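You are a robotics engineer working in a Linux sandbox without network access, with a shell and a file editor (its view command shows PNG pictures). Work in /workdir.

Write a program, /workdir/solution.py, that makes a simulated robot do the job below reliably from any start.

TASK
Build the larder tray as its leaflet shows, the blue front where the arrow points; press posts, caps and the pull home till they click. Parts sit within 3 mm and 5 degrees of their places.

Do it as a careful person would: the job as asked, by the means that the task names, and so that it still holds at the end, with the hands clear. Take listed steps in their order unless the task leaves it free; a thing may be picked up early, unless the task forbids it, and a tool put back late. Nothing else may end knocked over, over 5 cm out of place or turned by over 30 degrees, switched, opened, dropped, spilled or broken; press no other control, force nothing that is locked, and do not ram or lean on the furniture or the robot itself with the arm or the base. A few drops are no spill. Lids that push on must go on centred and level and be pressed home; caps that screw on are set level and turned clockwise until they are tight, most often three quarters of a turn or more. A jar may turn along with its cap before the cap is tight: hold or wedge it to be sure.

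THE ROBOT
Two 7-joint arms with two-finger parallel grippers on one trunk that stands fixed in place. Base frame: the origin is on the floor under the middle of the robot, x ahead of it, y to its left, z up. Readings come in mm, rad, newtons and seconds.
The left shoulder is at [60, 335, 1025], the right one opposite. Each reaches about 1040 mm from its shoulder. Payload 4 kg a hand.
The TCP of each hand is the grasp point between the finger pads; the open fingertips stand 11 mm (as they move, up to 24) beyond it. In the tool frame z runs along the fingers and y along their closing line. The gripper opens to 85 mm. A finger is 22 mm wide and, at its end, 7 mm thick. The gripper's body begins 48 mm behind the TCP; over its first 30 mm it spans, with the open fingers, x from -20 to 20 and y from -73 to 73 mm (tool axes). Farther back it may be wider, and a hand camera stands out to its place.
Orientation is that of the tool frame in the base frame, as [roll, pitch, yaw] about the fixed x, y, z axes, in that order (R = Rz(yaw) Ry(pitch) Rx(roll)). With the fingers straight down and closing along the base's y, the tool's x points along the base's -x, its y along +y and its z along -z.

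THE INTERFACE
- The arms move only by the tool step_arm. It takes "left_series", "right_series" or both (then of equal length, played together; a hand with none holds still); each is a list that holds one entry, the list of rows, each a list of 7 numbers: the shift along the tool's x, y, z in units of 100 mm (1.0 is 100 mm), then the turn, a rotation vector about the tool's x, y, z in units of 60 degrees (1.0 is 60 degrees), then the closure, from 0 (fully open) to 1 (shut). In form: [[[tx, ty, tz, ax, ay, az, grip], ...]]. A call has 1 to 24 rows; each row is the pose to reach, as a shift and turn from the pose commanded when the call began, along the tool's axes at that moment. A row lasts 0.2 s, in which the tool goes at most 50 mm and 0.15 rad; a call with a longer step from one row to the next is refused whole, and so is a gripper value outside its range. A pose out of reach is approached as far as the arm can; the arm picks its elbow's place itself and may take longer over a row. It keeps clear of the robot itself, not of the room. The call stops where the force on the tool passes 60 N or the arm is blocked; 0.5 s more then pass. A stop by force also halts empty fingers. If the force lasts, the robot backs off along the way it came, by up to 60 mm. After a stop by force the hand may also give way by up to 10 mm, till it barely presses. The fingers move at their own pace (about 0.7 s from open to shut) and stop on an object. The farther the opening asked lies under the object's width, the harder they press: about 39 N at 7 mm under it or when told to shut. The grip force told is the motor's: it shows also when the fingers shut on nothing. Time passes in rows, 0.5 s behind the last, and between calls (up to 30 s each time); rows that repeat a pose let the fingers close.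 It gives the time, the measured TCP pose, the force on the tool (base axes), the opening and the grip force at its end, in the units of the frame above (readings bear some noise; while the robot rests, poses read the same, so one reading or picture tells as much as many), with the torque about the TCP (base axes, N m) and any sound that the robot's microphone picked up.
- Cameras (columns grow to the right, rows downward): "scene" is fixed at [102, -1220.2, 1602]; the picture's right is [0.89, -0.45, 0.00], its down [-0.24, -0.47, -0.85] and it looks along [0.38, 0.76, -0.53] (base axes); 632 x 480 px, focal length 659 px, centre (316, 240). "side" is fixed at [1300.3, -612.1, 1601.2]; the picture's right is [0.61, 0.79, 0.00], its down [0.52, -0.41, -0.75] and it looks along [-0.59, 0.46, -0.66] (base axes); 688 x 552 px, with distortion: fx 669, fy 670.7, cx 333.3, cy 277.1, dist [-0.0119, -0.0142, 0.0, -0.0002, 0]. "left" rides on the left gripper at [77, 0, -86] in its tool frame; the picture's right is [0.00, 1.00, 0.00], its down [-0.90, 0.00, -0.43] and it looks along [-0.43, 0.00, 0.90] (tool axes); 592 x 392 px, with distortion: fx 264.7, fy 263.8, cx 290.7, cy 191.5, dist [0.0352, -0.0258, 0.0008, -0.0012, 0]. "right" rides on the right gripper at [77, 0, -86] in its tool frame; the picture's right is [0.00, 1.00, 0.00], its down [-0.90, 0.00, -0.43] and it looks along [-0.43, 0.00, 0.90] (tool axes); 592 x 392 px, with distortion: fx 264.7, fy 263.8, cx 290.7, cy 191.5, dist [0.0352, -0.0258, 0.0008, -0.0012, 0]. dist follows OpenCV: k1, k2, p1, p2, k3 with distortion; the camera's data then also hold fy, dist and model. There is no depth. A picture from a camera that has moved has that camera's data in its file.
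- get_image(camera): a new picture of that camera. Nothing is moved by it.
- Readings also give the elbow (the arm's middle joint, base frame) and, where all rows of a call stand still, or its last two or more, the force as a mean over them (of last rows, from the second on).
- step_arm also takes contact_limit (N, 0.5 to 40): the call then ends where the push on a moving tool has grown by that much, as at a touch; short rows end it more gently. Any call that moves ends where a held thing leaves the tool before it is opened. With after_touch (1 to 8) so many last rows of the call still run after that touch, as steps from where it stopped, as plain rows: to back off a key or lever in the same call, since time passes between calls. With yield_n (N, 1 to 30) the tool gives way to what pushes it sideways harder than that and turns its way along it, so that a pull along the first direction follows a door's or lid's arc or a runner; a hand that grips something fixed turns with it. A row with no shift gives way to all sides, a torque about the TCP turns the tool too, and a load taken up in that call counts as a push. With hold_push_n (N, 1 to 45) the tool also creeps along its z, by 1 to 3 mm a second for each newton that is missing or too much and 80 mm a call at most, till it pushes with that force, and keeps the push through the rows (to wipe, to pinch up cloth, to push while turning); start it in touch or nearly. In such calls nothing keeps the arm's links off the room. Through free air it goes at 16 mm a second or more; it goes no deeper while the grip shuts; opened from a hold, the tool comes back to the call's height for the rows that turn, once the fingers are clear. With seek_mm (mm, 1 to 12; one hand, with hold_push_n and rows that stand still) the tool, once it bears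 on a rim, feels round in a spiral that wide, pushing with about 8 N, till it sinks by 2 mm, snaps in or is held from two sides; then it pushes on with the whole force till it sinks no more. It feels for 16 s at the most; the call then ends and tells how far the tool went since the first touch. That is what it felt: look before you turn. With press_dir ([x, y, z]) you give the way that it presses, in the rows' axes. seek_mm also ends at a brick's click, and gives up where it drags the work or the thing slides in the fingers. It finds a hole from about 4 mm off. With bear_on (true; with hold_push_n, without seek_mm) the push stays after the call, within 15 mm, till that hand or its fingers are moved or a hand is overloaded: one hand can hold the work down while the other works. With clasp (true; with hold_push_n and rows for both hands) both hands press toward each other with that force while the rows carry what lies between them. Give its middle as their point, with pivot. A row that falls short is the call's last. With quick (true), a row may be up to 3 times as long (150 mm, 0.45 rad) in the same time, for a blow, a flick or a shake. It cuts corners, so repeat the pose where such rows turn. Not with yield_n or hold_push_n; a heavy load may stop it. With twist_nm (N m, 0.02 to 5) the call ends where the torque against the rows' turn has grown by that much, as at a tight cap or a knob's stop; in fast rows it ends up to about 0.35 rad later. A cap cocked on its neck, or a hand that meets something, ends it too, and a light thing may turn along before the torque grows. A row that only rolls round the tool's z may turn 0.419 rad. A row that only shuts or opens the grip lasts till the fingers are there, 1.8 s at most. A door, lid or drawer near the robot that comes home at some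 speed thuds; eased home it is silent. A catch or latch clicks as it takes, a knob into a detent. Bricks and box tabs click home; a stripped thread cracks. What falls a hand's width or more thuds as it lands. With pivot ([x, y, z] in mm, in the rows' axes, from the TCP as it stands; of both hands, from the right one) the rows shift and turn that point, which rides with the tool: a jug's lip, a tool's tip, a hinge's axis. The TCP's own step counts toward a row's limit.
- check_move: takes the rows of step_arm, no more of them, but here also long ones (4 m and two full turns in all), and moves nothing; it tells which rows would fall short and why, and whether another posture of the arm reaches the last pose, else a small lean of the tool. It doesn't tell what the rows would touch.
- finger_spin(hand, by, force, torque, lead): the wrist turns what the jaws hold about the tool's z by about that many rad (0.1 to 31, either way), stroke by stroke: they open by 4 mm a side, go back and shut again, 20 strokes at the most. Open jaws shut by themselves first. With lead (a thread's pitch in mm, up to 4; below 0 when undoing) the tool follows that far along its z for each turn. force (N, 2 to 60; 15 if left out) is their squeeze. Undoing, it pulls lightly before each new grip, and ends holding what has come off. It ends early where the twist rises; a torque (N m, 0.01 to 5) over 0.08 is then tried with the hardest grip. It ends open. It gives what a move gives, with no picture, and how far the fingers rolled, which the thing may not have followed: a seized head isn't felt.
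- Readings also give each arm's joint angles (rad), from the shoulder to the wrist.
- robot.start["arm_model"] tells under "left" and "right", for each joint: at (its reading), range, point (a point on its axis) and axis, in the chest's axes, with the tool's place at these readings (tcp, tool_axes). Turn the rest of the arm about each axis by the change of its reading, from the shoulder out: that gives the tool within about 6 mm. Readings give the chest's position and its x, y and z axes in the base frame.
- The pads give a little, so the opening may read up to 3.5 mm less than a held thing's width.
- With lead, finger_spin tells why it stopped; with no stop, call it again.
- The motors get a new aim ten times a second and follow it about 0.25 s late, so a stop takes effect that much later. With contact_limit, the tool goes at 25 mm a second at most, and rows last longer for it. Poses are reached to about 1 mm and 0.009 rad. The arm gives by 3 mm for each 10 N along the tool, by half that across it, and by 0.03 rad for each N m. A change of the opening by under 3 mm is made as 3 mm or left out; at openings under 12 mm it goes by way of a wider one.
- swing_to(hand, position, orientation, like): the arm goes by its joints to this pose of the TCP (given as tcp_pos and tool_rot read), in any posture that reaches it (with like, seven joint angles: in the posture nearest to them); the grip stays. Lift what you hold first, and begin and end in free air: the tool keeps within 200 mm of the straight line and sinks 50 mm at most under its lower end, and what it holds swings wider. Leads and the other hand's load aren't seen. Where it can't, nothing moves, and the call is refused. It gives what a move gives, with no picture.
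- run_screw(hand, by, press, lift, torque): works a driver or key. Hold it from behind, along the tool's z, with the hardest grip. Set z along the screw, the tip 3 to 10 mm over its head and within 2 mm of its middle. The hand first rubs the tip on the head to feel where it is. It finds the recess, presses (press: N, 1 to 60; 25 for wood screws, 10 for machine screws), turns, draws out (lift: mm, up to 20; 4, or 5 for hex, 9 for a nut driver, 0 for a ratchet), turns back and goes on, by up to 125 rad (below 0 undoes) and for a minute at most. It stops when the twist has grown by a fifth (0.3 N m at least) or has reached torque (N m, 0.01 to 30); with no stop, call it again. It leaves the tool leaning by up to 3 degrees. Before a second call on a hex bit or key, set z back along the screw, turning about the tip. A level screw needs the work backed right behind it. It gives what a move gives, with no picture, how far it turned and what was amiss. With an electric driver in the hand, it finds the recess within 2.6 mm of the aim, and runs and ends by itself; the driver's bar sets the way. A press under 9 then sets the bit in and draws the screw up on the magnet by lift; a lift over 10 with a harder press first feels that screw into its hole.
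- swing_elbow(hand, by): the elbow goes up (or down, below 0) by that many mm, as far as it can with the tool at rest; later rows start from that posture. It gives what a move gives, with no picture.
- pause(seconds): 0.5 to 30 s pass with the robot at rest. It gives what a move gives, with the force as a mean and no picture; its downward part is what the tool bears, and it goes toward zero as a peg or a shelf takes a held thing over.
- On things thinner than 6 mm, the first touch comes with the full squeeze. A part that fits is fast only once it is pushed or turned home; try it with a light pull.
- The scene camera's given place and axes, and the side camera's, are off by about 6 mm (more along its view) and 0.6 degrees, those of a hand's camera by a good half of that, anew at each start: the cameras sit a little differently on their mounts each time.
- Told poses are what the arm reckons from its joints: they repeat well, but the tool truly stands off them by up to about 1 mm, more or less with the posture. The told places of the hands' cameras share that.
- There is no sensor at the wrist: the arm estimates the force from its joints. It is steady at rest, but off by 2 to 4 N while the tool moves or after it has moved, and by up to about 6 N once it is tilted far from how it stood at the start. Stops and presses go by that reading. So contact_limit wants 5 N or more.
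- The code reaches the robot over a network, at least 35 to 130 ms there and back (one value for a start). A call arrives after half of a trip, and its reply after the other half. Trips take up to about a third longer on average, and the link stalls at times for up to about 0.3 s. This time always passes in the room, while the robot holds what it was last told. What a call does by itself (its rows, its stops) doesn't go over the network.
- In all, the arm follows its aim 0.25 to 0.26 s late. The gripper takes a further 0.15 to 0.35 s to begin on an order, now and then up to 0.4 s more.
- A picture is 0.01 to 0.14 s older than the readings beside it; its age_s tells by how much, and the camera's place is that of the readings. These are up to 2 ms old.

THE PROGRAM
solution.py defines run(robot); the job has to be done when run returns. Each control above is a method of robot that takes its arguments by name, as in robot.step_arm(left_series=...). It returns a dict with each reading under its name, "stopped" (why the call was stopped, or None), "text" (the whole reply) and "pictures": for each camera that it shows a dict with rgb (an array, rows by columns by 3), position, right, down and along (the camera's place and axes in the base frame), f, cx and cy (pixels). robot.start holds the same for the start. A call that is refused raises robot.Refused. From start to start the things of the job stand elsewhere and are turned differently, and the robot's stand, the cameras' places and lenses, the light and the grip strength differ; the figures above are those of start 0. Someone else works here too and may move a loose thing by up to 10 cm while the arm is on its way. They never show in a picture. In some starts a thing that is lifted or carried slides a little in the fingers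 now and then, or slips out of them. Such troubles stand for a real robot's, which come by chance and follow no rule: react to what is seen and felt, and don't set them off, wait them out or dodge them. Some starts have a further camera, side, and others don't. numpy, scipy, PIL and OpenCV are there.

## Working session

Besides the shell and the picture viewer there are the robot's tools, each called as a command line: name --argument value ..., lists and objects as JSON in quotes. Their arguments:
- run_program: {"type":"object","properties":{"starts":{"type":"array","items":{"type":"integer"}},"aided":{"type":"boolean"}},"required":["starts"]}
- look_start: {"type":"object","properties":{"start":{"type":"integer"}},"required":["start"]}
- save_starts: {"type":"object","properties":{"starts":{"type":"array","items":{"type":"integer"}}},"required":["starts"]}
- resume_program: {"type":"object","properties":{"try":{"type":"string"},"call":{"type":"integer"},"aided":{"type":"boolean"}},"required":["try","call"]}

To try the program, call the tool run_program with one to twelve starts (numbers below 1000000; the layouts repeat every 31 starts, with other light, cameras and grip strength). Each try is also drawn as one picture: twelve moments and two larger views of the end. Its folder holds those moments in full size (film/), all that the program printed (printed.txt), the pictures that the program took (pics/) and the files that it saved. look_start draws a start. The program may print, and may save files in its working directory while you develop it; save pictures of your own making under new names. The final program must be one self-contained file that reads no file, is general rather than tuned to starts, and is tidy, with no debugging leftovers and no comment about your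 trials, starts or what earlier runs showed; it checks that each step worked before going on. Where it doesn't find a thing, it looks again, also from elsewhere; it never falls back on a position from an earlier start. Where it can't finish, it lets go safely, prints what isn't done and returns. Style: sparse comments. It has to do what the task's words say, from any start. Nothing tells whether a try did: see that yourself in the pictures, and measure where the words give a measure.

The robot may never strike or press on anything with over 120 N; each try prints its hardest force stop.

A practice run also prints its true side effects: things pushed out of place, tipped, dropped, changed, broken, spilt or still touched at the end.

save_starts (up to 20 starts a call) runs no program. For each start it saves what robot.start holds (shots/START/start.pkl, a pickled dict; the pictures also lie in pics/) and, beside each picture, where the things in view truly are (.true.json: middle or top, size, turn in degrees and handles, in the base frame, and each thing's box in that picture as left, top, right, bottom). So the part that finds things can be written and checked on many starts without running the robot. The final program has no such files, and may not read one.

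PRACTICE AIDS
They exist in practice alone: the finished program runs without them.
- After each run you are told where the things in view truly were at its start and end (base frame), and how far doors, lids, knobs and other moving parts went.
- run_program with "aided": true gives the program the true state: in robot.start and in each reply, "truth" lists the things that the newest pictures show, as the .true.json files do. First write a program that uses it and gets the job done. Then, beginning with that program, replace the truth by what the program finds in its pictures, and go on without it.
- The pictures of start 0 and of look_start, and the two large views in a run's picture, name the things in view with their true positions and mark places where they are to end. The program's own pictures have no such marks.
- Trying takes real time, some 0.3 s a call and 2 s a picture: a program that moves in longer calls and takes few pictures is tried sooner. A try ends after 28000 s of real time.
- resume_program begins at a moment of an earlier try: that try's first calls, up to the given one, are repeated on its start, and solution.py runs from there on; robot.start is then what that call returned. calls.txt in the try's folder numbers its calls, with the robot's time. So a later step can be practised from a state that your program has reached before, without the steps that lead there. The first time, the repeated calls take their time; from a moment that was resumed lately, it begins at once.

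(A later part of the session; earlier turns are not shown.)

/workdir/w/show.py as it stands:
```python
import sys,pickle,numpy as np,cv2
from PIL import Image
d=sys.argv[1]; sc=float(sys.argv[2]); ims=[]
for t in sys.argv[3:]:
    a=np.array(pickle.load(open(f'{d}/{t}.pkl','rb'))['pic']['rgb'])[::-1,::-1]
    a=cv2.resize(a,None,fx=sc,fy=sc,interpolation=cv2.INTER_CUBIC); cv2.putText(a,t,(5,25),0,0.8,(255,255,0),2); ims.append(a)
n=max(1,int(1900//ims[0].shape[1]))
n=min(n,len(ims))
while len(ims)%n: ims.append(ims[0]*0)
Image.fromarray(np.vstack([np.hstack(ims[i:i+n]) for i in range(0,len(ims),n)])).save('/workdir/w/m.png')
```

View /workdir/w/a.png

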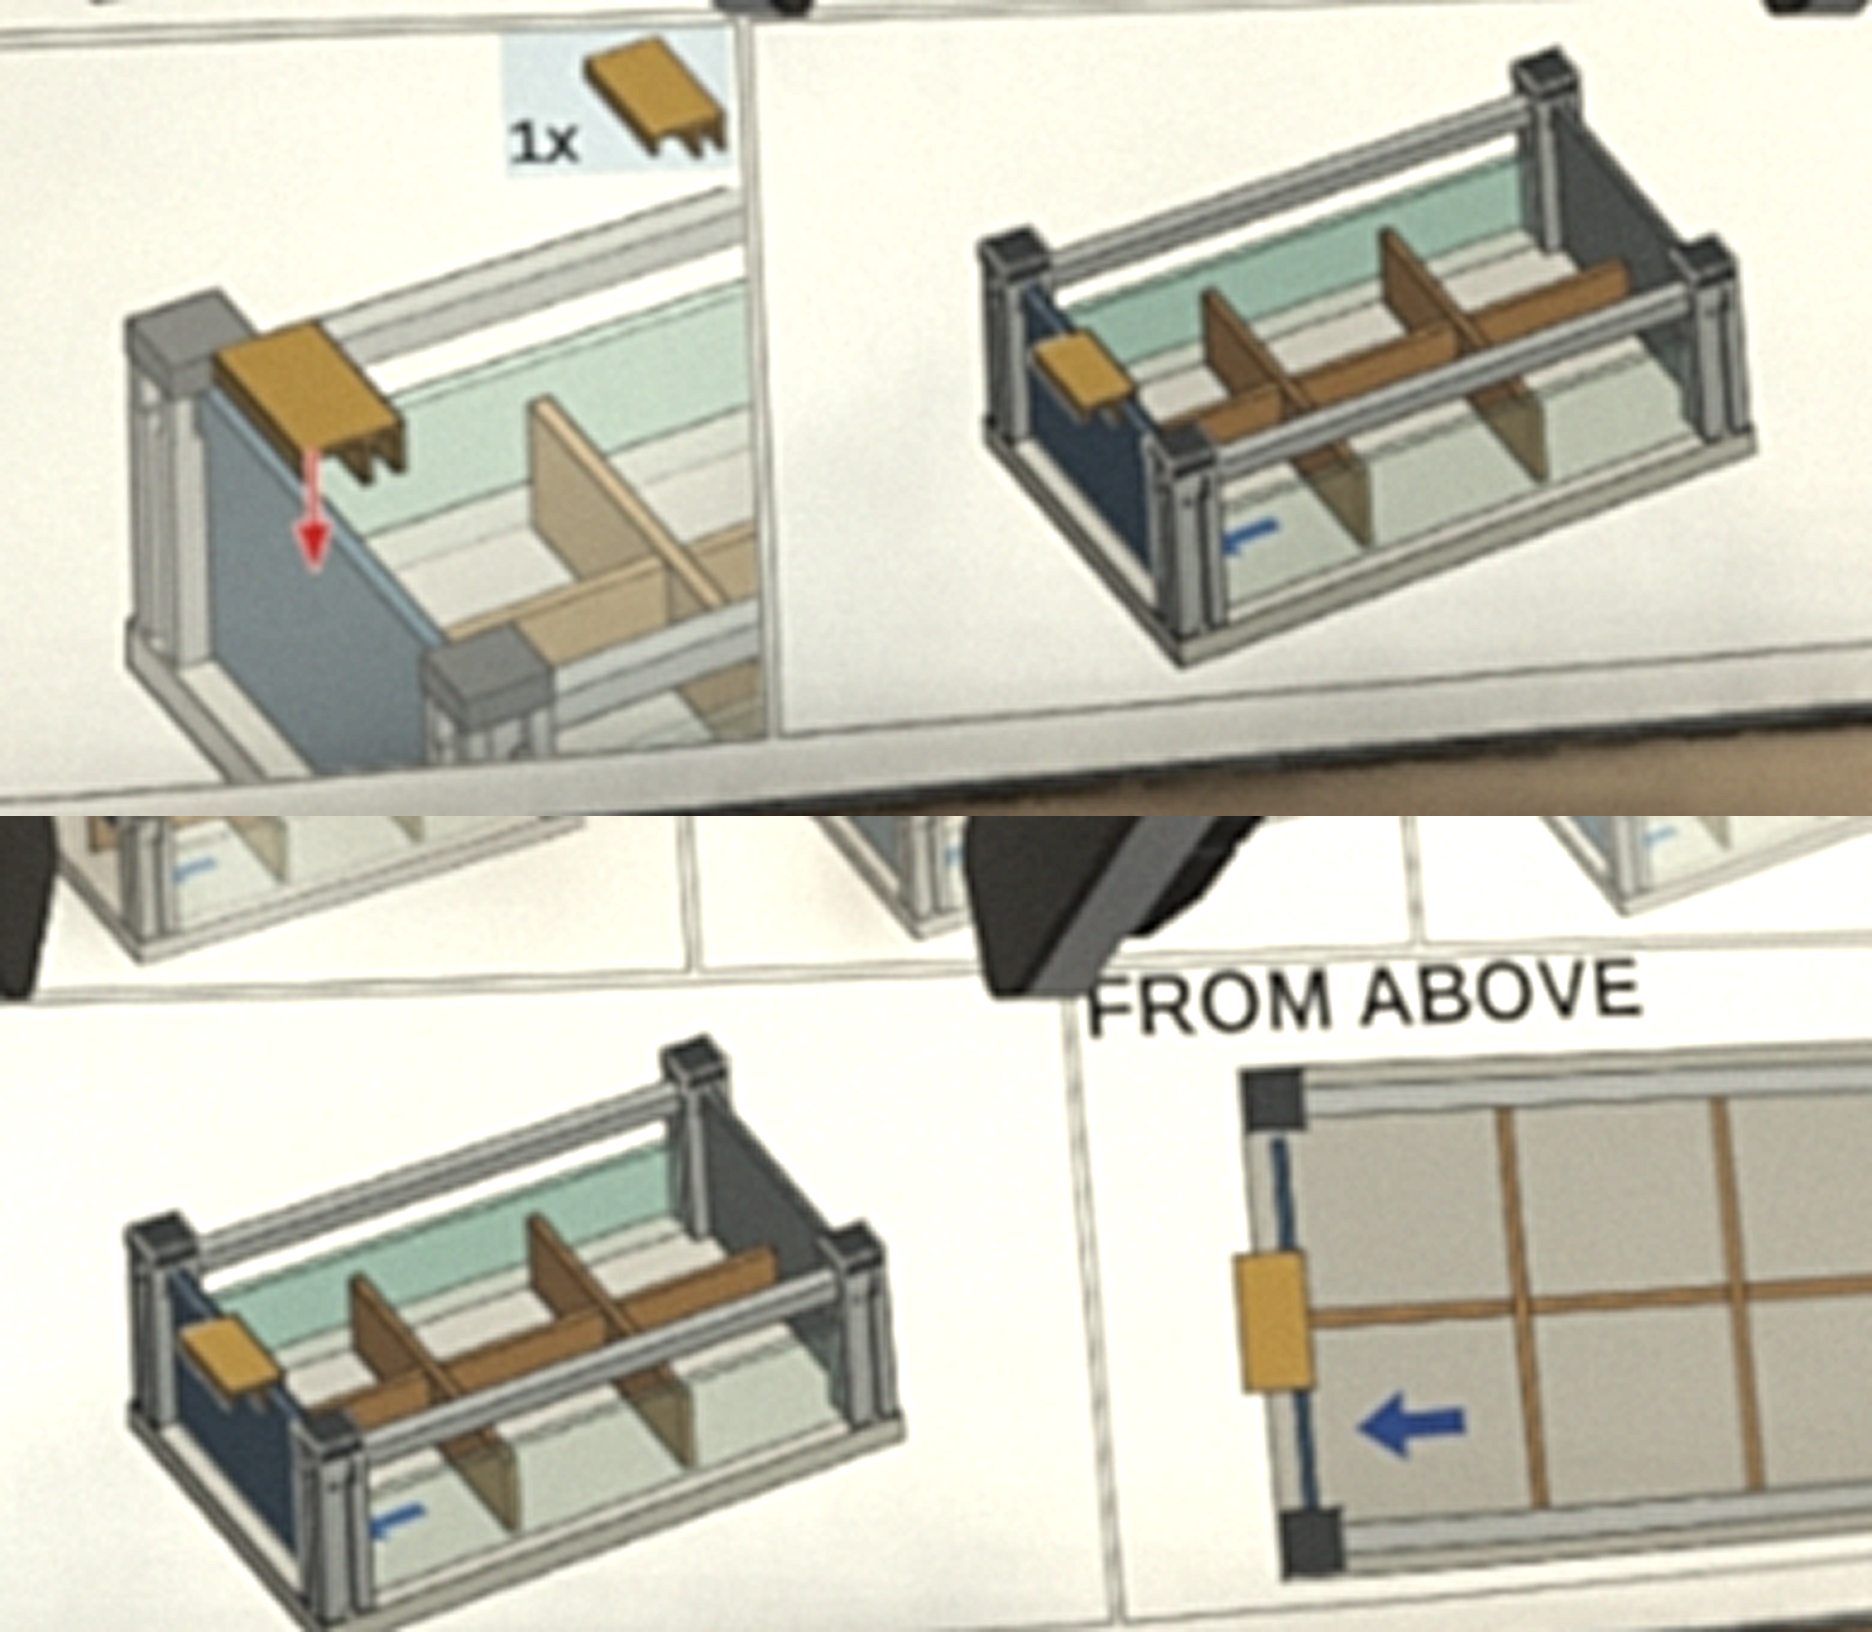

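View /workdir/w/m.png

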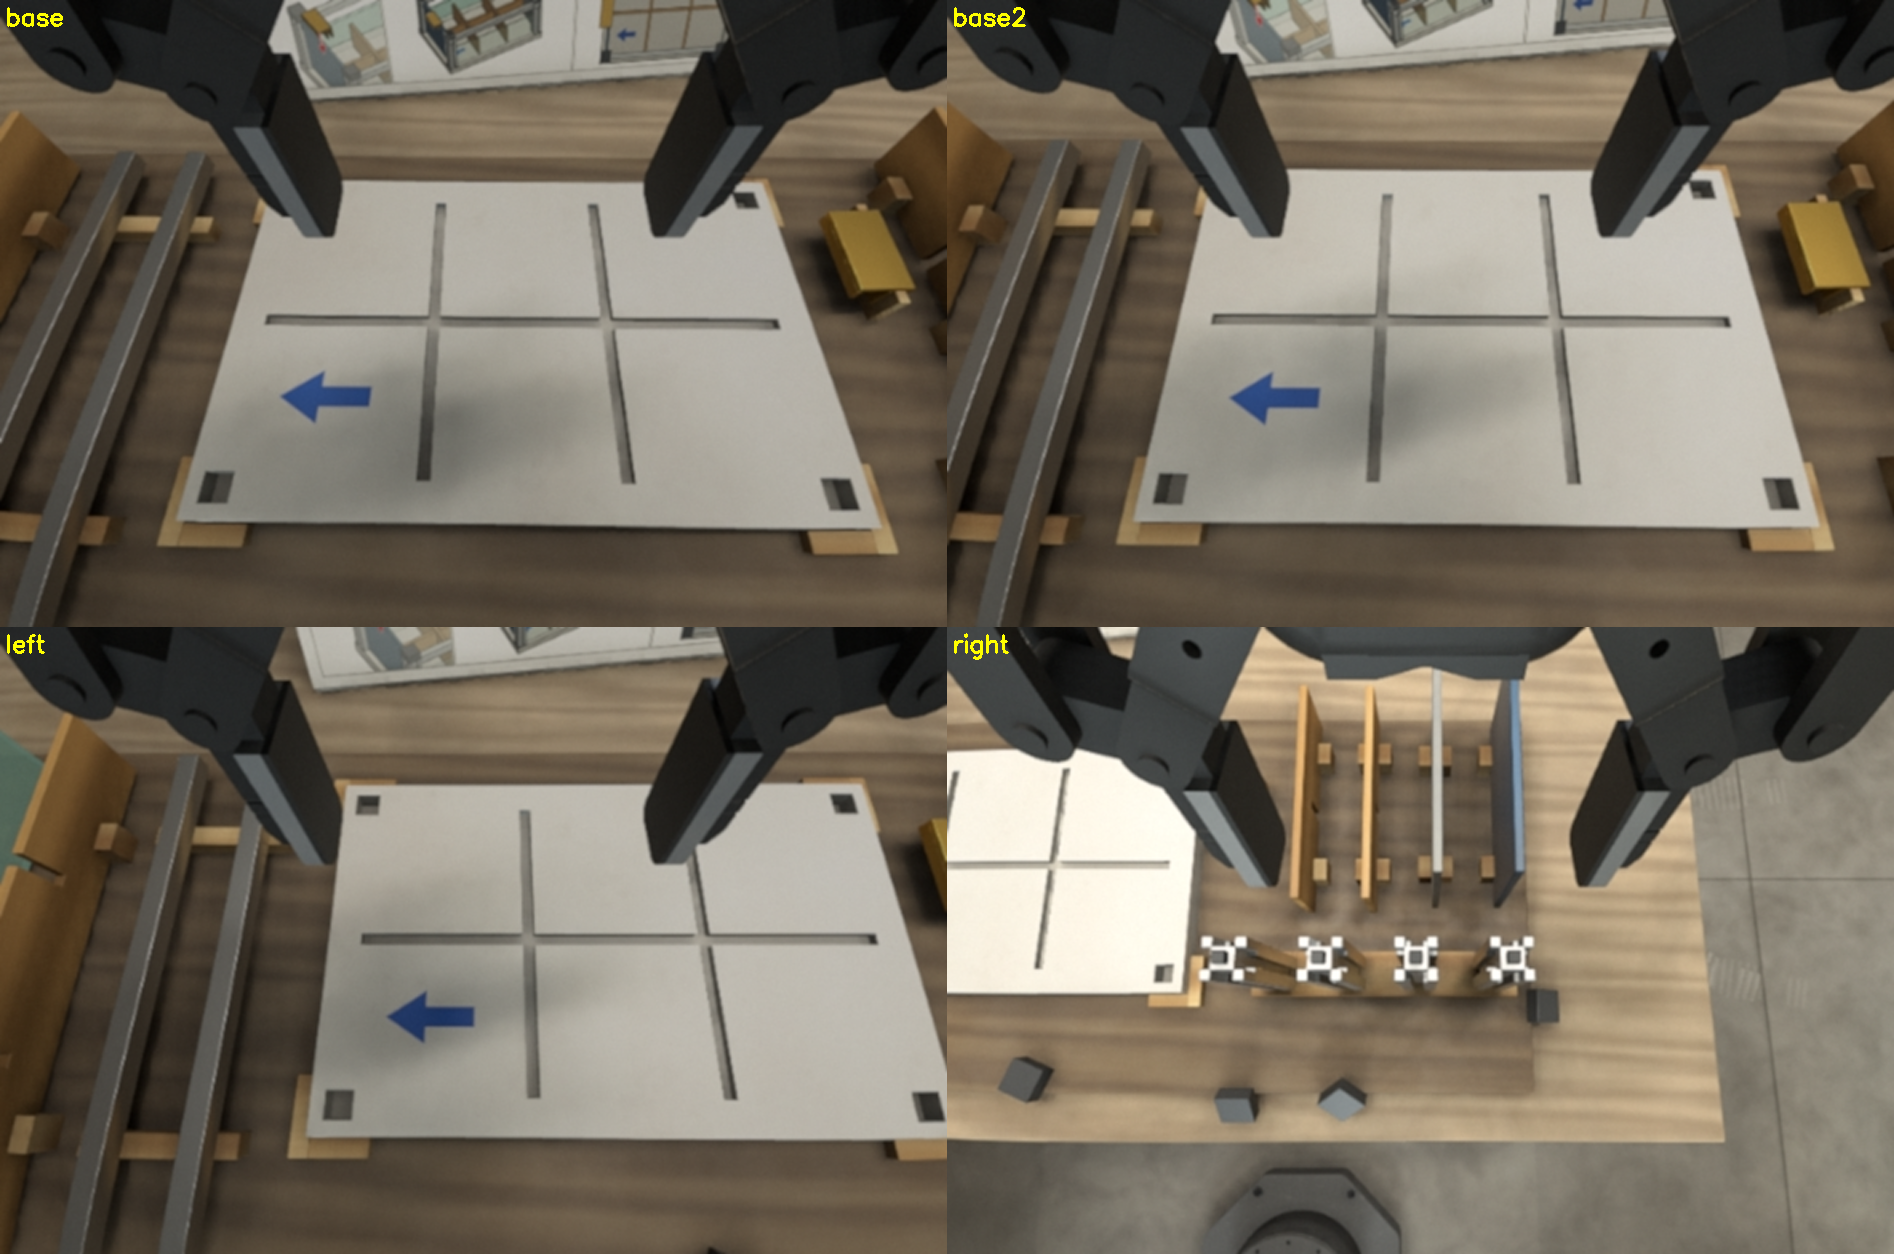

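```bash
cd /workdir; cat > w/geo.py <<'E'
import pickle,numpy as np,cv2
from PIL import Image
def load(f): return pickle.load(open(f,'rb'))
def proj(pic,P):
    P=np.asarray(P,float); d=P-np.array(pic['position'])
    x=d@np.array(pic['right']); y=d@np.array(pic['down']); z=d@np.array(pic['along'])
    x=x/z; y=y/z
    if 'dist' in pic:
        k1,k2,p1,p2,k3=pic['dist']; r2=x*x+y*y; k=1+k1*r2+k2*r2*r2+k3*r2**3
        x,y=x*k+2*p1*x*y+p2*(r2+2*x*x), y*k+p1*(r2+2*y*y)+2*p2*x*y
    return np.stack([x*pic['f']+pic['cx'],y*pic.get('fy',pic['f'])+pic['cy']],-1)
def ortho(pic,o,a,b,ra,rb,s,grid=10,gain=1.0):
    # plane o + a*u + b*v ; image x along u, image y along -v
    u=np.arange(ra[0],ra[1],1/s); v=np.arange(rb[1],rb[0],-1/s)
    P=np.array(o,float)+u[None,:,None]*np.array(a)+v[:,None,None]*np.array(b)
    uv=proj(pic,P).astype(np.float32)
    im=cv2.remap(np.array(pic['rgb']),uv[...,0],uv[...,1],cv2.INTER_CUBIC)
    im=np.clip(255*(im/255.)**(1/gain),0,255).astype(np.uint8)
    if grid:
        for g in np.arange(np.ceil(ra[0]/grid)*grid,ra[1],grid):
            x=int(round((g-ra[0])*s)); 
            im[::6,min(x,im.shape[1]-1)]=(255,0,0); cv2.putText(im,'%g'%g,(x+2,12),0,0.4,(255,255,0),1)
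        for g in np.arange(np.ceil(rb[0]/grid)*grid,rb[1],grid):
            y=int(round((rb[1]-g)*s)); im[min(y,im.shape[0]-1),::6]=(255,0,0); cv2.putText(im,'%g'%g,(2,y-2),0,0.4,(255,255,0),1)
    return im
def save(im,f='/workdir/w/a.png'): Image.fromarray(im).save(f)
def tile(ims,n):
    h=max(i.shape[0] for i in ims); w=max(i.shape[1] for i in ims)
    ims=[np.pad(i,((0,h-i.shape[0]+2),(0,w-i.shape[1]+2),(0,0))) for i in ims]
    while len(ims)%n: ims.append(ims[0]*0)
    return np.vstack([np.hstack(ims[i:i+n]) for i in range(0,len(ims),n)])
E
cd w; python3 - <<'E'
from geo import *
ims=[ortho(load(f'../runs/004_start4/{t}.pkl')['pic'],[0,0,764],[0,1,0],[1,0,0],(-150,300),(580,840),3.5,20) for t in ('left','base2')]
save(tile(ims,1))
E
```

```text
(no output)
```

View /workdir/w/a.png

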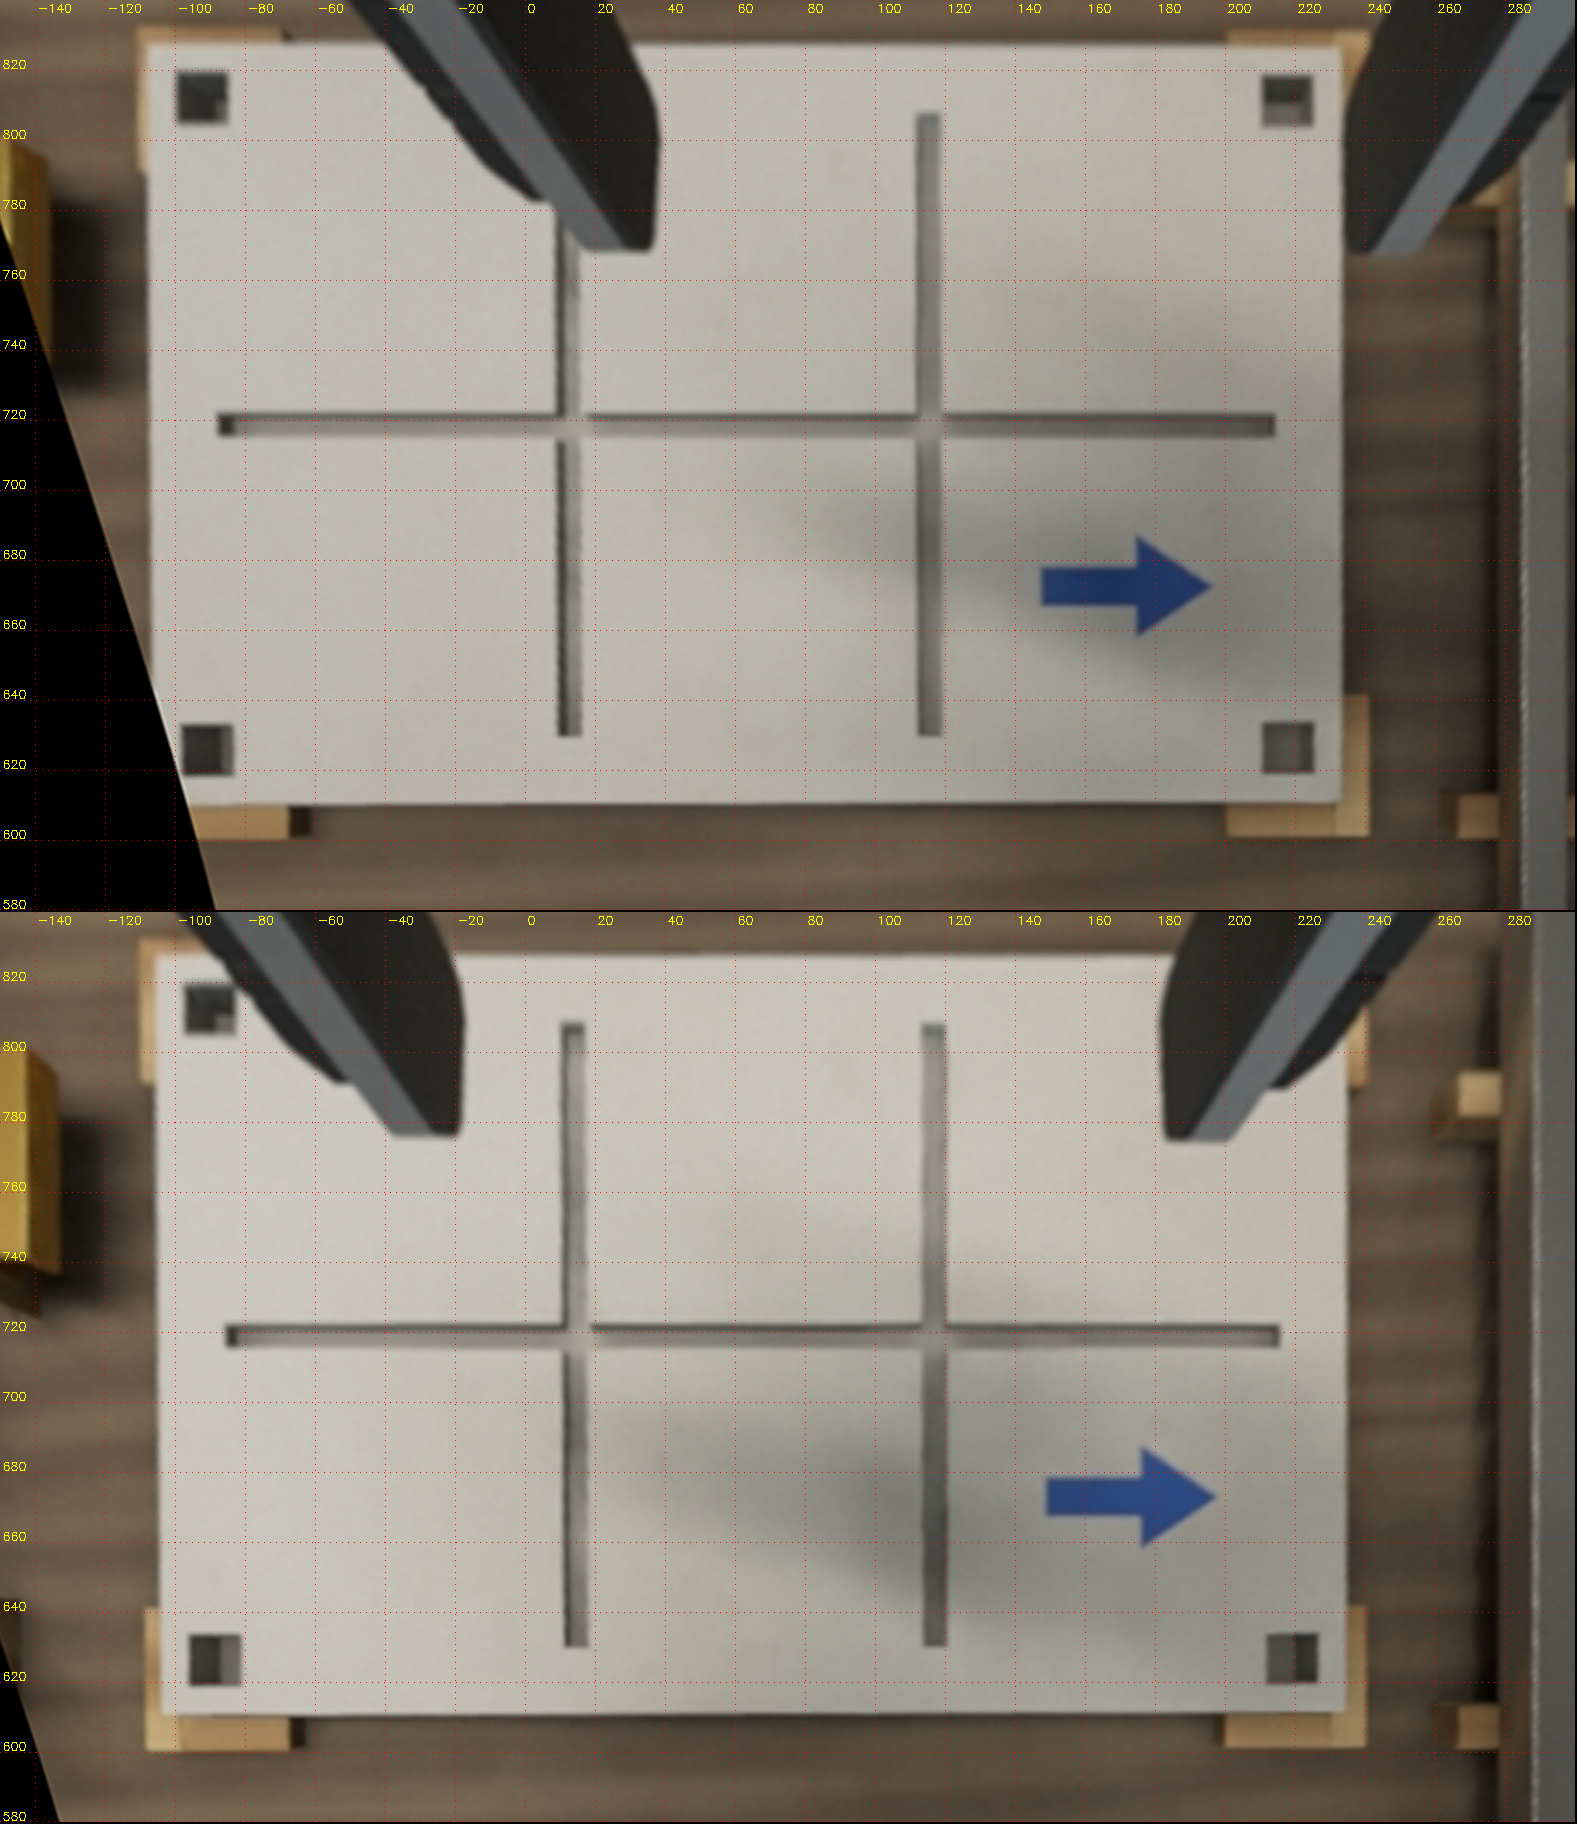

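```bash
cd /workdir; cat > w/kin.py <<'E'
import pickle, numpy as np
from scipy.spatial.transform import Rotation as Rot
def fk(m,q,chest=(0,0,1025)):
    R=np.eye(3); t=np.zeros(3); pts=[];axs=[]
    for a,p,q0,qi in zip(m['axis'],m['point'],m['at'],q):
        a=np.array(a)/np.linalg.norm(a); p=np.array(p)
        pts.append(R@p+t+chest); axs.append(R@a)
        r=Rot.from_rotvec(a*(qi-q0)).as_matrix()
        t=R@(p-r@p)+t; R=R@r
    return R@np.array(m['tcp'])+t+chest, R@np.array(m['tool_axes']).T, np.array(pts), np.array(axs)
def ik(m,p,R,q0):
    q=np.array(q0,float); lo,hi=np.array(m['range']).T
    for it in range(200):
        P,RR,pts,axs=fk(m,q)
        e=np.r_[(p-P)/300,Rot.from_matrix(R@RR.T).as_rotvec()]
        J=np.vstack([np.cross(axs,P-pts).T/300,axs.T])
        Jp=J.T@np.linalg.inv(J@J.T+1e-3*np.eye(6))
        dq=Jp@e+0.1*(np.eye(7)-np.linalg.pinv(J)@J)@(np.array([0,0,-q[2],0,0,0,0]))
        dq*=min(1,0.3/np.abs(dq).max()); q=np.clip(q+dq,lo,hi)
    return q,np.linalg.norm(p-P)
if __name__=='__main__':
    np.set_printoptions(precision=3,suppress=True,linewidth=160)
    for s in (0,4,9):
        S=pickle.load(open(f'/workdir/shots/{s}/start.pkl','rb'))
        for h in ('left','right'):
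            m=S['arm_model'][h]
            P,R,pts,axs=fk(m,np.zeros(7)); print(s,h,P,R.round(3).tolist()); print(np.hstack([pts,axs])) if s==0 else 0
    def rz(a): return Rot.from_euler('z', a, degrees=True).as_matrix()
    def ry(a): return Rot.from_euler('y', a, degrees=True).as_matrix()
    DOWN = np.diag([-1.0, 1.0, -1.0])
    for h,sg in(('left',1),('right',-1)):
        m=S['arm_model'][h]
        print(h,ik(m,np.array([520,sg*335,1020.]),ry(-25)@rz(180)@DOWN,[0,.5,0,1.4,0,1.2,0]))
E
python3 w/kin.py
```

```text
0 left [  59.996  328.571 2069.669] [[-1.0, -0.0, 0.0], [0.0, -1.0, -0.0], [0.0, -0.0, 1.0]]
[[  60.     330.     896.6      0.       0.      -1.   ]
 [  59.963  335.404 1025.       0.       1.       0.   ]
 [  59.98   341.724 1235.444   -0.       0.       1.   ]
 [  59.966  335.374 1445.773    0.       1.       0.   ]
 [  59.924  328.998 1654.253    0.      -0.       1.   ]
 [  60.01   328.837 1760.168    0.       1.       0.   ]
 [  60.028  328.611 1927.569    0.      -0.       1.   ]]
0 right [  59.933 -328.594 2069.588] [[-1.0, -0.0, 0.0], [0.0, -1.0, 0.0], [0.0, 0.0, 1.0]]
[[  60.    -330.     896.6      0.       0.       1.   ]
 [  59.984 -335.385 1025.      -0.       1.       0.   ]
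 [  60.051 -341.74  1235.392   -0.      -0.      -1.   ]
 [  60.05  -335.383 1445.75    -0.       1.      -0.   ]
 [  60.039 -329.02  1654.13    -0.       0.      -1.   ]
 [  60.039 -328.82  1760.088    0.       1.       0.   ]
 [  59.973 -328.639 1927.588   -0.      -0.      -1.   ]]
4 left [  59.951  328.729 2069.656] [[-1.0, 0.0, 0.0], [-0.0, -1.0, 0.0], [0.0, 0.0, 1.0]]
4 right [  60.16  -328.649 2069.568] [[-1.0, 0.0, 0.0], [-0.0, -1.0, -0.0], [0.0, -0.0, 1.0]]
9 left [  59.905  328.598 2069.634] [[-1.0, -0.0, -0.0], [0.0, -1.0, 0.0], [-0.0, 0.0, 1.0]]
9 right [  60.008 -328.609 2069.717] [[-1.0, 0.0, 0.0], [-0.0, -1.0, -0.0], [0.0, -0.0, 1.0]]
left (array([-0.02 ,  0.117, -0.   ,  1.924, -0.013,  0.664,  0.028]), np.float64(2.2737367544323206e-13))
right (array([-0.019,  0.117, -0.   ,  1.924, -0.013,  0.664,  0.028]), np.float64(2.5421149729252077e-13))
```

```bash
cd /workdir; cat > w/lib0.py <<'E'
import pickle, os, math, time
import numpy as np
from scipy.spatial.transform import Rotation as Rot
np.set_printoptions(precision=2, suppress=True, linewidth=200)

TOP = np.diag([1.0, -1.0, -1.0])
CAM_AT = np.array([77.0, 0.0, -86.0])
def rz(a): return Rot.from_euler('z', a, degrees=True).as_matrix()
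def ry(a): return Rot.from_euler('y', a, degrees=True).as_matrix()
def rx(a): return Rot.from_euler('x', a, degrees=True).as_matrix()
def ori(pitch, yaw=0, spin=0): return rz(yaw) @ ry(-pitch) @ TOP @ rz(spin)
def extra(r):
    return [l for l in r['text'].split('\n') if not l.startswith(('left_', 'right_', 'chest', 't:')) and 'joints allow' not in l]

class Arm:
    def __init__(s, robot, name):
        s.robot, s.name, s.grip = robot, name, 0.0
        s.take(robot.start); s.sync(); s.n = 0
        if s.w < 80: s.grip = 1.0 if s.ff > 5 else 1 - s.w / 85
    def take(s, r):
        s.r = r
        s.p = np.array(r[s.name + '_tcp_pos']); s.R = Rot.from_euler('xyz', r[s.name + '_tool_rot']).as_matrix()
        s.f = np.array(r[s.name + '_ft_force']); s.q = np.array(r[s.name + '_joint angles'])
        s.tq = np.array(r[s.name + '_ft_torque'])
        s.w = r[s.name + '_opening']; s.ff = r[s.name + '_finger_force']
    def log(s, tag=''):
        print(f"{tag} t={s.r['t']} p={s.p} err={s.p - s.cp} rerr={np.degrees(Rot.from_matrix(s.R @ s.cR.T).as_rotvec())} f={s.f} tq={s.tq} w={s.w} ff={s.ff}", s.r['stopped'] or '', *extra(s.r))
    def sync(s): s.cp, s.cR = s.p.copy(), s.R.copy()
    def home(s):
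        sg = 1 if s.name == 'left' else -1
        r = s.robot.swing_to(hand=s.name, position=[520, sg * 335, 1020], orientation=[float(v) for v in Rot.from_matrix(ori(25)).as_euler('xyz')], like=[0, .12, 0, 1.92, 0, .66, 0])
        s.take(r); s.cp, s.cR = np.array([520., sg * 335, 1020]), ori(25); s.log('home'); print(s.q)
    def move(s, p=None, R=None, grip=None, step=45, hold=0, sync=True, **kw):
        p = s.cp if p is None else np.array(p, float); R = s.cR if R is None else R
        if grip is not None: s.grip = grip
        while True:
            d = s.cR.T @ (p - s.cp); w = Rot.from_matrix(s.cR.T @ R).as_rotvec()
            n = max(1, math.ceil(max(np.linalg.norm(d) / step, np.linalg.norm(w) / 0.14)))
            m = min(n, 24 - hold)
            rows = [[*(d * i / n / 100), *(w * i / n / (math.pi / 3)), s.grip] for i in list(range(1, m + 1)) + [m] * hold]
            r = s.robot.step_arm(**{s.name + '_series': [[[float(v) for v in x] for x in rows]]}, **kw)
            s.take(r)
            s.cp = s.cp + s.cR @ (d * m / n); s.cR = s.cR @ Rot.from_rotvec(w * m / n).as_matrix()
            if r['stopped'] or 'out of reach' in r['text']:
                s.log('STOP')
                if sync: s.sync()
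                return r
            if m == n: return r
    def width(s, w): return s.move(grip=float(np.clip(1 - w / 85, 0, 1)))
    def pause(s, t=0.5):
        s.take(s.robot.pause(seconds=t))
    def shot(s, tag):
        r = s.robot.get_image(camera=s.name)
        pic = r['pictures'][s.name]
        pickle.dump({'pic': pic, 'p': s.p, 'R': s.R, 'w': s.w, 'truth': r.get('truth')}, open(f'{tag}.pkl', 'wb'))
        s.log(tag)
        return r
    def view(s, tag, target, R, dist, ray=(-0.4306, 0, 0.9026)):
        along = R @ np.array(ray) / np.linalg.norm(ray)
        s.move(np.array(target) - along * dist - R @ CAM_AT, R, hold=2)
        return s.shot(tag)
E
cat > w/ex2.py <<'E'
def run(robot):
    t0 = time.time()
    L = Arm(robot, 'left'); R = Arm(robot, 'right')
    L.home(); R.home()
    yc = -85
    R.view('a_all', [660, yc - 250, 760], ori(25), 380)
    R.view('a_base', [715, yc, 770], ori(30), 290)
    R.view('a_pull', [765, yc - 205, 775], ori(35), 170)
    R.view('a_pull2', [765, yc - 205, 775], ori(75), 200)
    R.move([560, yc - 236, 950], ori(25))
    R.move([590, yc - 236, 900], ori(0))
    R.view('a_post_top', [625, yc - 236, 868], ori(0), 60, ray=(0, 0, 1))
    R.view('a_post_top2', [625, yc - 236, 868], ori(0), 50)
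    R.move([550, yc - 236, 950], ori(0))
    R.view('a_cap_up', [502, -497, 752], ori(0), 140, ray=(0, 0, 1))
    R.view('a_cap_up2', [502, -497, 752], ori(0), 140)
    R.move([550, yc - 236, 950], ori(30))
    R.width(50)
    R.move([625, yc - 236, 920], ori(30))
    R.move([625, yc - 236, 850], ori(30), hold=2); R.shot('a_pre')
    R.width(0); R.shot('a_grip')
    R.move([625, yc - 236, 900], step=10, hold=2); R.shot('a_lift')
    R.move([625, yc - 236, 1000]); R.move([600, -100, 1050], hold=2); R.shot('a_held')
    print(R.r['truth'])
    L.move([560, 200, 1050], ori(90, -90))
    L.view('a_side', [600, -100, 1010], ori(115.5, -90), 170)
    L.view('a_side_low', [600, -100, 960], ori(115.5, -90), 150)
    print(time.time() - t0)
E
cat w/lib0.py w/ex2.py > solution.py
```

```text
(no output)
```

run_program --starts '[5]' --aided true

```text
start 5: the program ran to its end; ended at 56 s after 38 calls; force stops 0; side effects: wp post0 is still touched; wp spine is still touched; picture: runs/005_start5/film.png
truly, at the start (base frame, mm): side pane middle [695.0, 340.0, 785.0], turned 0.0 degrees; gallery rail middle [695.0, 185.0, 770.0], turned 0.0 degrees; side pane middle [695.0, 290.0, 785.0], turned 0.0 degrees; gallery rail middle [695.0, 137.0, 770.0], turned 0.0 degrees; front panel middle [763.0, -498.0, 803.0], turned -90.0 degrees; back panel middle [763.0, -446.0, 803.0], turned -90.0 degrees; long divider middle [695.0, 238.0, 781.0], turned 0.0 degrees; cross divider middle [763.0, -394.0, 781.0], turned -90.0 degrees; cross divider middle [763.0, -342.0, 781.0], turned -90.0 degrees; corner post middle [625.0, -321.0, 811.0], turned -90.0 degrees; post cap middle [564.0, -159.0, 758.0], turned -92.0 degrees; corner post middle [625.0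, -377.0, 811.0], turned -90.0 degrees; post cap middle [502.0, -497.0, 746.0], turned 2.0 degrees; corner post middle [625.0, -433.0, 811.0], turned -90.0 degrees; post cap middle [570.0, -307.0, 758.0], turned -121.0 degrees; corner post middle [625.0, -489.0, 811.0], turned -90.0 degrees
truly, at the end (base frame, mm): side pane middle [696.0, 340.0, 785.0], turned 0.0 degrees; gallery rail middle [695.0, 185.0, 770.0], turned 0.0 degrees; side pane middle [696.0, 290.0, 785.0], turned 0.0 degrees; gallery rail middle [695.0, 137.0, 770.0], turned 0.0 degrees; front panel middle [763.0, -499.0, 803.0], turned -90.0 degrees; back panel middle [763.0, -447.0, 803.0], turned -90.0 degrees; long divider middle [697.0, 235.0, 788.0], turned 0.0 degrees; cross divider middle [763.0, -395.0, 781.0], turned -90.0 degrees; cross divider middle [763.0, -343.0, 781.0], turned -90.0 degrees; corner post middle [576.0, -102.0, 1016.0], turned -90.0 degrees; post cap middle [564.0, -159.0, 758.0], turned -92.0 degrees; corner post middle [625.0, -378.0, 811.0], turned -90.0 degrees; post cap middle [502.0, -497.0, 746.0], turned 2.0 degrees; corner post middle [625.0, -433.0, 811.0], turned -90.0 degrees; post cap middle [570.0, -307.0, 758.0], turned -121.0 degrees; corner post middle [625.0, -489.0, 811.0], turned -90.0 degrees
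0, 806.0]}, {'name': 'cross divider', 'centre': [763.0, -394.0, 781.0], 'size': [6.0, 172.0, 50.0], 'yaw': -90.0, 'tilt': 0, 'foot_top_z': [756.0, 806.0]}, {'name': 'cross divider', 'centre': [763.0, -342.0, 781.0], 'size': [6.0, 172.0, 50.0], 'yaw': -90.0, 'tilt': 0, 'foot_top_z': [756.0, 806.0]}, {'name': 'corner post', 'centre': [576.0, -102.0, 1016.0], 'size': [26.0, 26.0, 113.0], 'yaw': -90.0, 'tilt': 19, 'foot_top_z': [959.0, 1074.0]}, {'name': 'post cap', 'centre': [564.0, -159.0, 758.0], 'size': [27.0, 27.0, 12.0], 'yaw': -92.0, 'tilt': 0, 'foot_top_z': [752.0, 764.0]}, {'name': 'corner post', 'centre': [625.0, -377.0, 811.0], 'size': [26.0, 26.0, 113.0], 'yaw': -90.0, 'tilt': 0, 'foot_top_z': [755.0, 868.0]}, {'name': 'post cap', 'centre': [502.0, -497.0, 746.0], 'size': [27.0, 27.0, 12.0], 'yaw': 2.0, 'tilt': 180, 'foot_top_z': [740.0, 752.0]}, {'name': 'corner post', 'centre': [625.0, -433.0, 811.0], 'size': [26.0, 26.0, 113.0], 'yaw': -90.0, 'tilt': 0, 'foot_top_z': [755.0, 868.0]}, {'name': 'post cap', 'centre': [570.0, -307.0, 758.0], 'size': [27.0, 27.0, 12.0], 'yaw': -121.0, 'tilt': 0, 'foot_top_z': [752.0, 764.0]}, {'name': 'corner post', 'centre': [625.0, -489.0, 811.0], 'size': [26.0, 26.0, 113.0], 'yaw': -90.0, 'tilt': 0, 'foot_top_z': [755.0, 868.0]}]
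a_side t=54.7 p=[601.  -41.  982.7] err=[ 1.   -0.23  5.16] rerr=[-0.21 -0.6   0.26] f=[-0.5 -1.4  1.9] tq=[0.21 0.25 0.03] w=85.2 ff=0.0  the left forearm leant on something, up to 18 N stops so far: 1
STOP t=55.8 p=[602.8 -45.9 984.2] err=[ 2.8  14.87 56.66] rerr=[-0.55 -2.48  0.57] f=[-1.7 -1.9  2.2] tq=[0.31 0.3  0.15] w=85.2 ff=0.0 stopped in row 3 (left hand): the arm was blocked (forearm on something outside); the commanded pose is now the measured one the left forearm leant on something, up to 84 N hardest press of base, trunk or arm so far: 80 N stops so far: 2 stopped in row 3 (left hand): the arm was blocked (forearm on something outside); the commanded pose is now the measured one
a_side_low t=55.8 p=[602.8 -45.9 984.2] err=[0. 0. 0.] rerr=[0. 0. 0.] f=[-1.7 -1.9  2.2] tq=[0.31 0.3  0.15] w=85.2 ff=0.0 stopped in row 3 (left hand): the arm was blocked (forearm on something outside); the commanded pose is now the measured one the left forearm leant on something, up to 84 N hardest press of base, trunk or arm so far: 80 N stops so far: 2 stopped in row 3 (left hand): the arm was blocked (forearm on something outside); the commanded pose is now the measured one
48.71950721740723
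```

```bash
cd /workdir; cut -c1-260 runs/005_start5/printed.txt; sed -i 's/\[::-1,::-1\]//' w/show.py; python3 w/show.py runs/005_start5 1.6 a_all a_base a_pull a_pull2 a_post_top a_post_top2
```

```text
home t=7.5 p=[ 519.7  335.  1020.6] err=[-0.3  0.   0.6] rerr=[-0.08 -0.1   0.08] f=[ 1.8 -0.1 -1.3] tq=[-0.11  0.1  -0.14] w=85.2 ff=0.1 
[ 0.02  0.11  0.05  1.93 -0.03  0.66  0.04]
home t=15.1 p=[ 520.  -335.4 1019.9] err=[ 0.  -0.4 -0.1] rerr=[ 0.03  0.19 -0.1 ] f=[-1.3  2.3  2.3] tq=[-0.35 -0.01 -0.03] w=85.2 ff=0.1 
[ 0.01  0.12  0.04  1.92 -0.02  0.67  0.04]
a_all t=16.6 p=[ 629.9 -334.8 1029. ] err=[-0.   0.2 -0.5] rerr=[ 0.03  0.08 -0.1 ] f=[-0.3  1.9 -0.8] tq=[-0.35 -0.02  0.08] w=85.2 ff=0.1 
a_base t=18.8 p=[668.5 -84.5 946.5] err=[-0.08  0.5   0.37] rerr=[ 0.02  0.21 -0.16] f=[-1.5  1.8  0. ] tq=[-0.19 -0.14  0.  ] w=85.2 ff=0.0 
a_pull t=21.0 p=[ 723.2 -289.9  827.8] err=[-0.01  0.1  -0.26] rerr=[ 0.17 -0.01 -0.17] f=[-1.9  2.4  0.7] tq=[-0.45 -0.25 -0.15] w=85.2 ff=0.1 
STOP t=24.1 p=[ 680.1 -283.2  850.5] err=[ 4.03  6.8  42.23] rerr=[-2.25  2.94  0.78] f=[-1.8  2.9  3.6] tq=[-0.21  0.36 -0.26] w=85.2 ff=0.1 stopped in row 7 (right hand): the arm was blocked (hand on something outside); the commanded pose is now the measured
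a_pull2 t=24.1 p=[ 680.1 -283.2  850.5] err=[0. 0. 0.] rerr=[0. 0. 0.] f=[-1.8  2.9  3.6] tq=[-0.21  0.36 -0.26] w=85.2 ff=0.1 stopped in row 7 (right hand): the arm was blocked (hand on something outside); the commanded pose is now the measured one stops so f
a_post_top t=29.5 p=[ 549.2 -321.1  837.9] err=[ 1.2 -0.1 -4.1] rerr=[ 0.72 -1.6   0.12] f=[1.3 2.  0.5] tq=[-0.32  0.07  0.16] w=85.2 ff=0.1  stops so far: 1
a_post_top2 t=30.7 p=[ 571.  -320.8  823.1] err=[ 1.47  0.2  -4.03] rerr=[ 0.72 -1.6   0.12] f=[-0.2  1.3  0.8] tq=[-0.12 -0.26  0.  ] w=85.2 ff=0.1  stops so far: 1
a_cap_up t=34.2 p=[ 427.8 -496.7  795.7] err=[  2.8   0.3 -10.3] rerr=[ 0.78 -1.6   0.13] f=[-0.8  1.2 -0.4] tq=[-0.12 -0.16  0.02] w=85.2 ff=0.1  stops so far: 1
a_cap_up2 t=35.6 p=[ 488.4 -496.1  784.2] err=[ 3.12  0.9  -8.16] rerr=[ 0.78 -1.6   0.13] f=[-0.7  1.5  0.3] tq=[-0.25 -0.01  0.13] w=85.2 ff=0.1  stops so far: 1
a_pre t=41.1 p=[ 625.9 -321.   847.8] err=[ 0.9  0.  -2.2] rerr=[ 0.52 -1.51  0.08] f=[-1.3  1.1  2.3] tq=[-0.28  0.09  0.02] w=49.9 ff=0.1  stops so far: 1
a_grip t=42.8 p=[ 626.  -321.3  848. ] err=[ 1.  -0.3 -2. ] rerr=[ 0.42 -1.63  0.02] f=[-0.8  0.6  2.3] tq=[-0.23  0.09  0.04] w=23.9 ff=30.9  stops so far: 1
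a_lift t=45.0 p=[ 624.8 -321.6  897.8] err=[-0.2 -0.6 -2.2] rerr=[ 0.52 -1.63  0.08] f=[-1.5  1.5  0.6] tq=[-0.31  0.07 -0.03] w=23.9 ff=30.7  stops so far: 1
a_held t=48.5 p=[ 595.  -102.3 1049.8] err=[-5.  -2.3 -0.2] rerr=[ 0.76 -1.63  0.29] f=[-1.4  1.6 -1.1] tq=[-0.01  0.03 -0.12] w=23.9 ff=30.8  stops so far: 1
[{'name': 'side pane', 'centre': [695.0, 340.0, 785.0], 'size': [284.0, 6.0, 58.0], 'yaw': 0.0, 'tilt': 0, 'foot_top_z': [756.0, 814.0]}, {'name': 'gallery rail', 'centre': [695.0, 185.0, 770.0], 'size': [284.0, 12.0, 12.0], 'yaw': 0.0, 'tilt': 0, 'foot_top_z'
a_side t=54.7 p=[601.  -41.  982.7] err=[ 1.   -0.23  5.16] rerr=[-0.21 -0.6   0.26] f=[-0.5 -1.4  1.9] tq=[0.21 0.25 0.03] w=85.2 ff=0.0  the left forearm leant on something, up to 18 N stops so far: 1
STOP t=55.8 p=[602.8 -45.9 984.2] err=[ 2.8  14.87 56.66] rerr=[-0.55 -2.48  0.57] f=[-1.7 -1.9  2.2] tq=[0.31 0.3  0.15] w=85.2 ff=0.0 stopped in row 3 (left hand): the arm was blocked (forearm on something outside); the commanded pose is now the measured one
a_side_low t=55.8 p=[602.8 -45.9 984.2] err=[0. 0. 0.] rerr=[0. 0. 0.] f=[-1.7 -1.9  2.2] tq=[0.31 0.3  0.15] w=85.2 ff=0.0 stopped in row 3 (left hand): the arm was blocked (forearm on something outside); the commanded pose is now the measured one the left fo
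48.71950721740723
```

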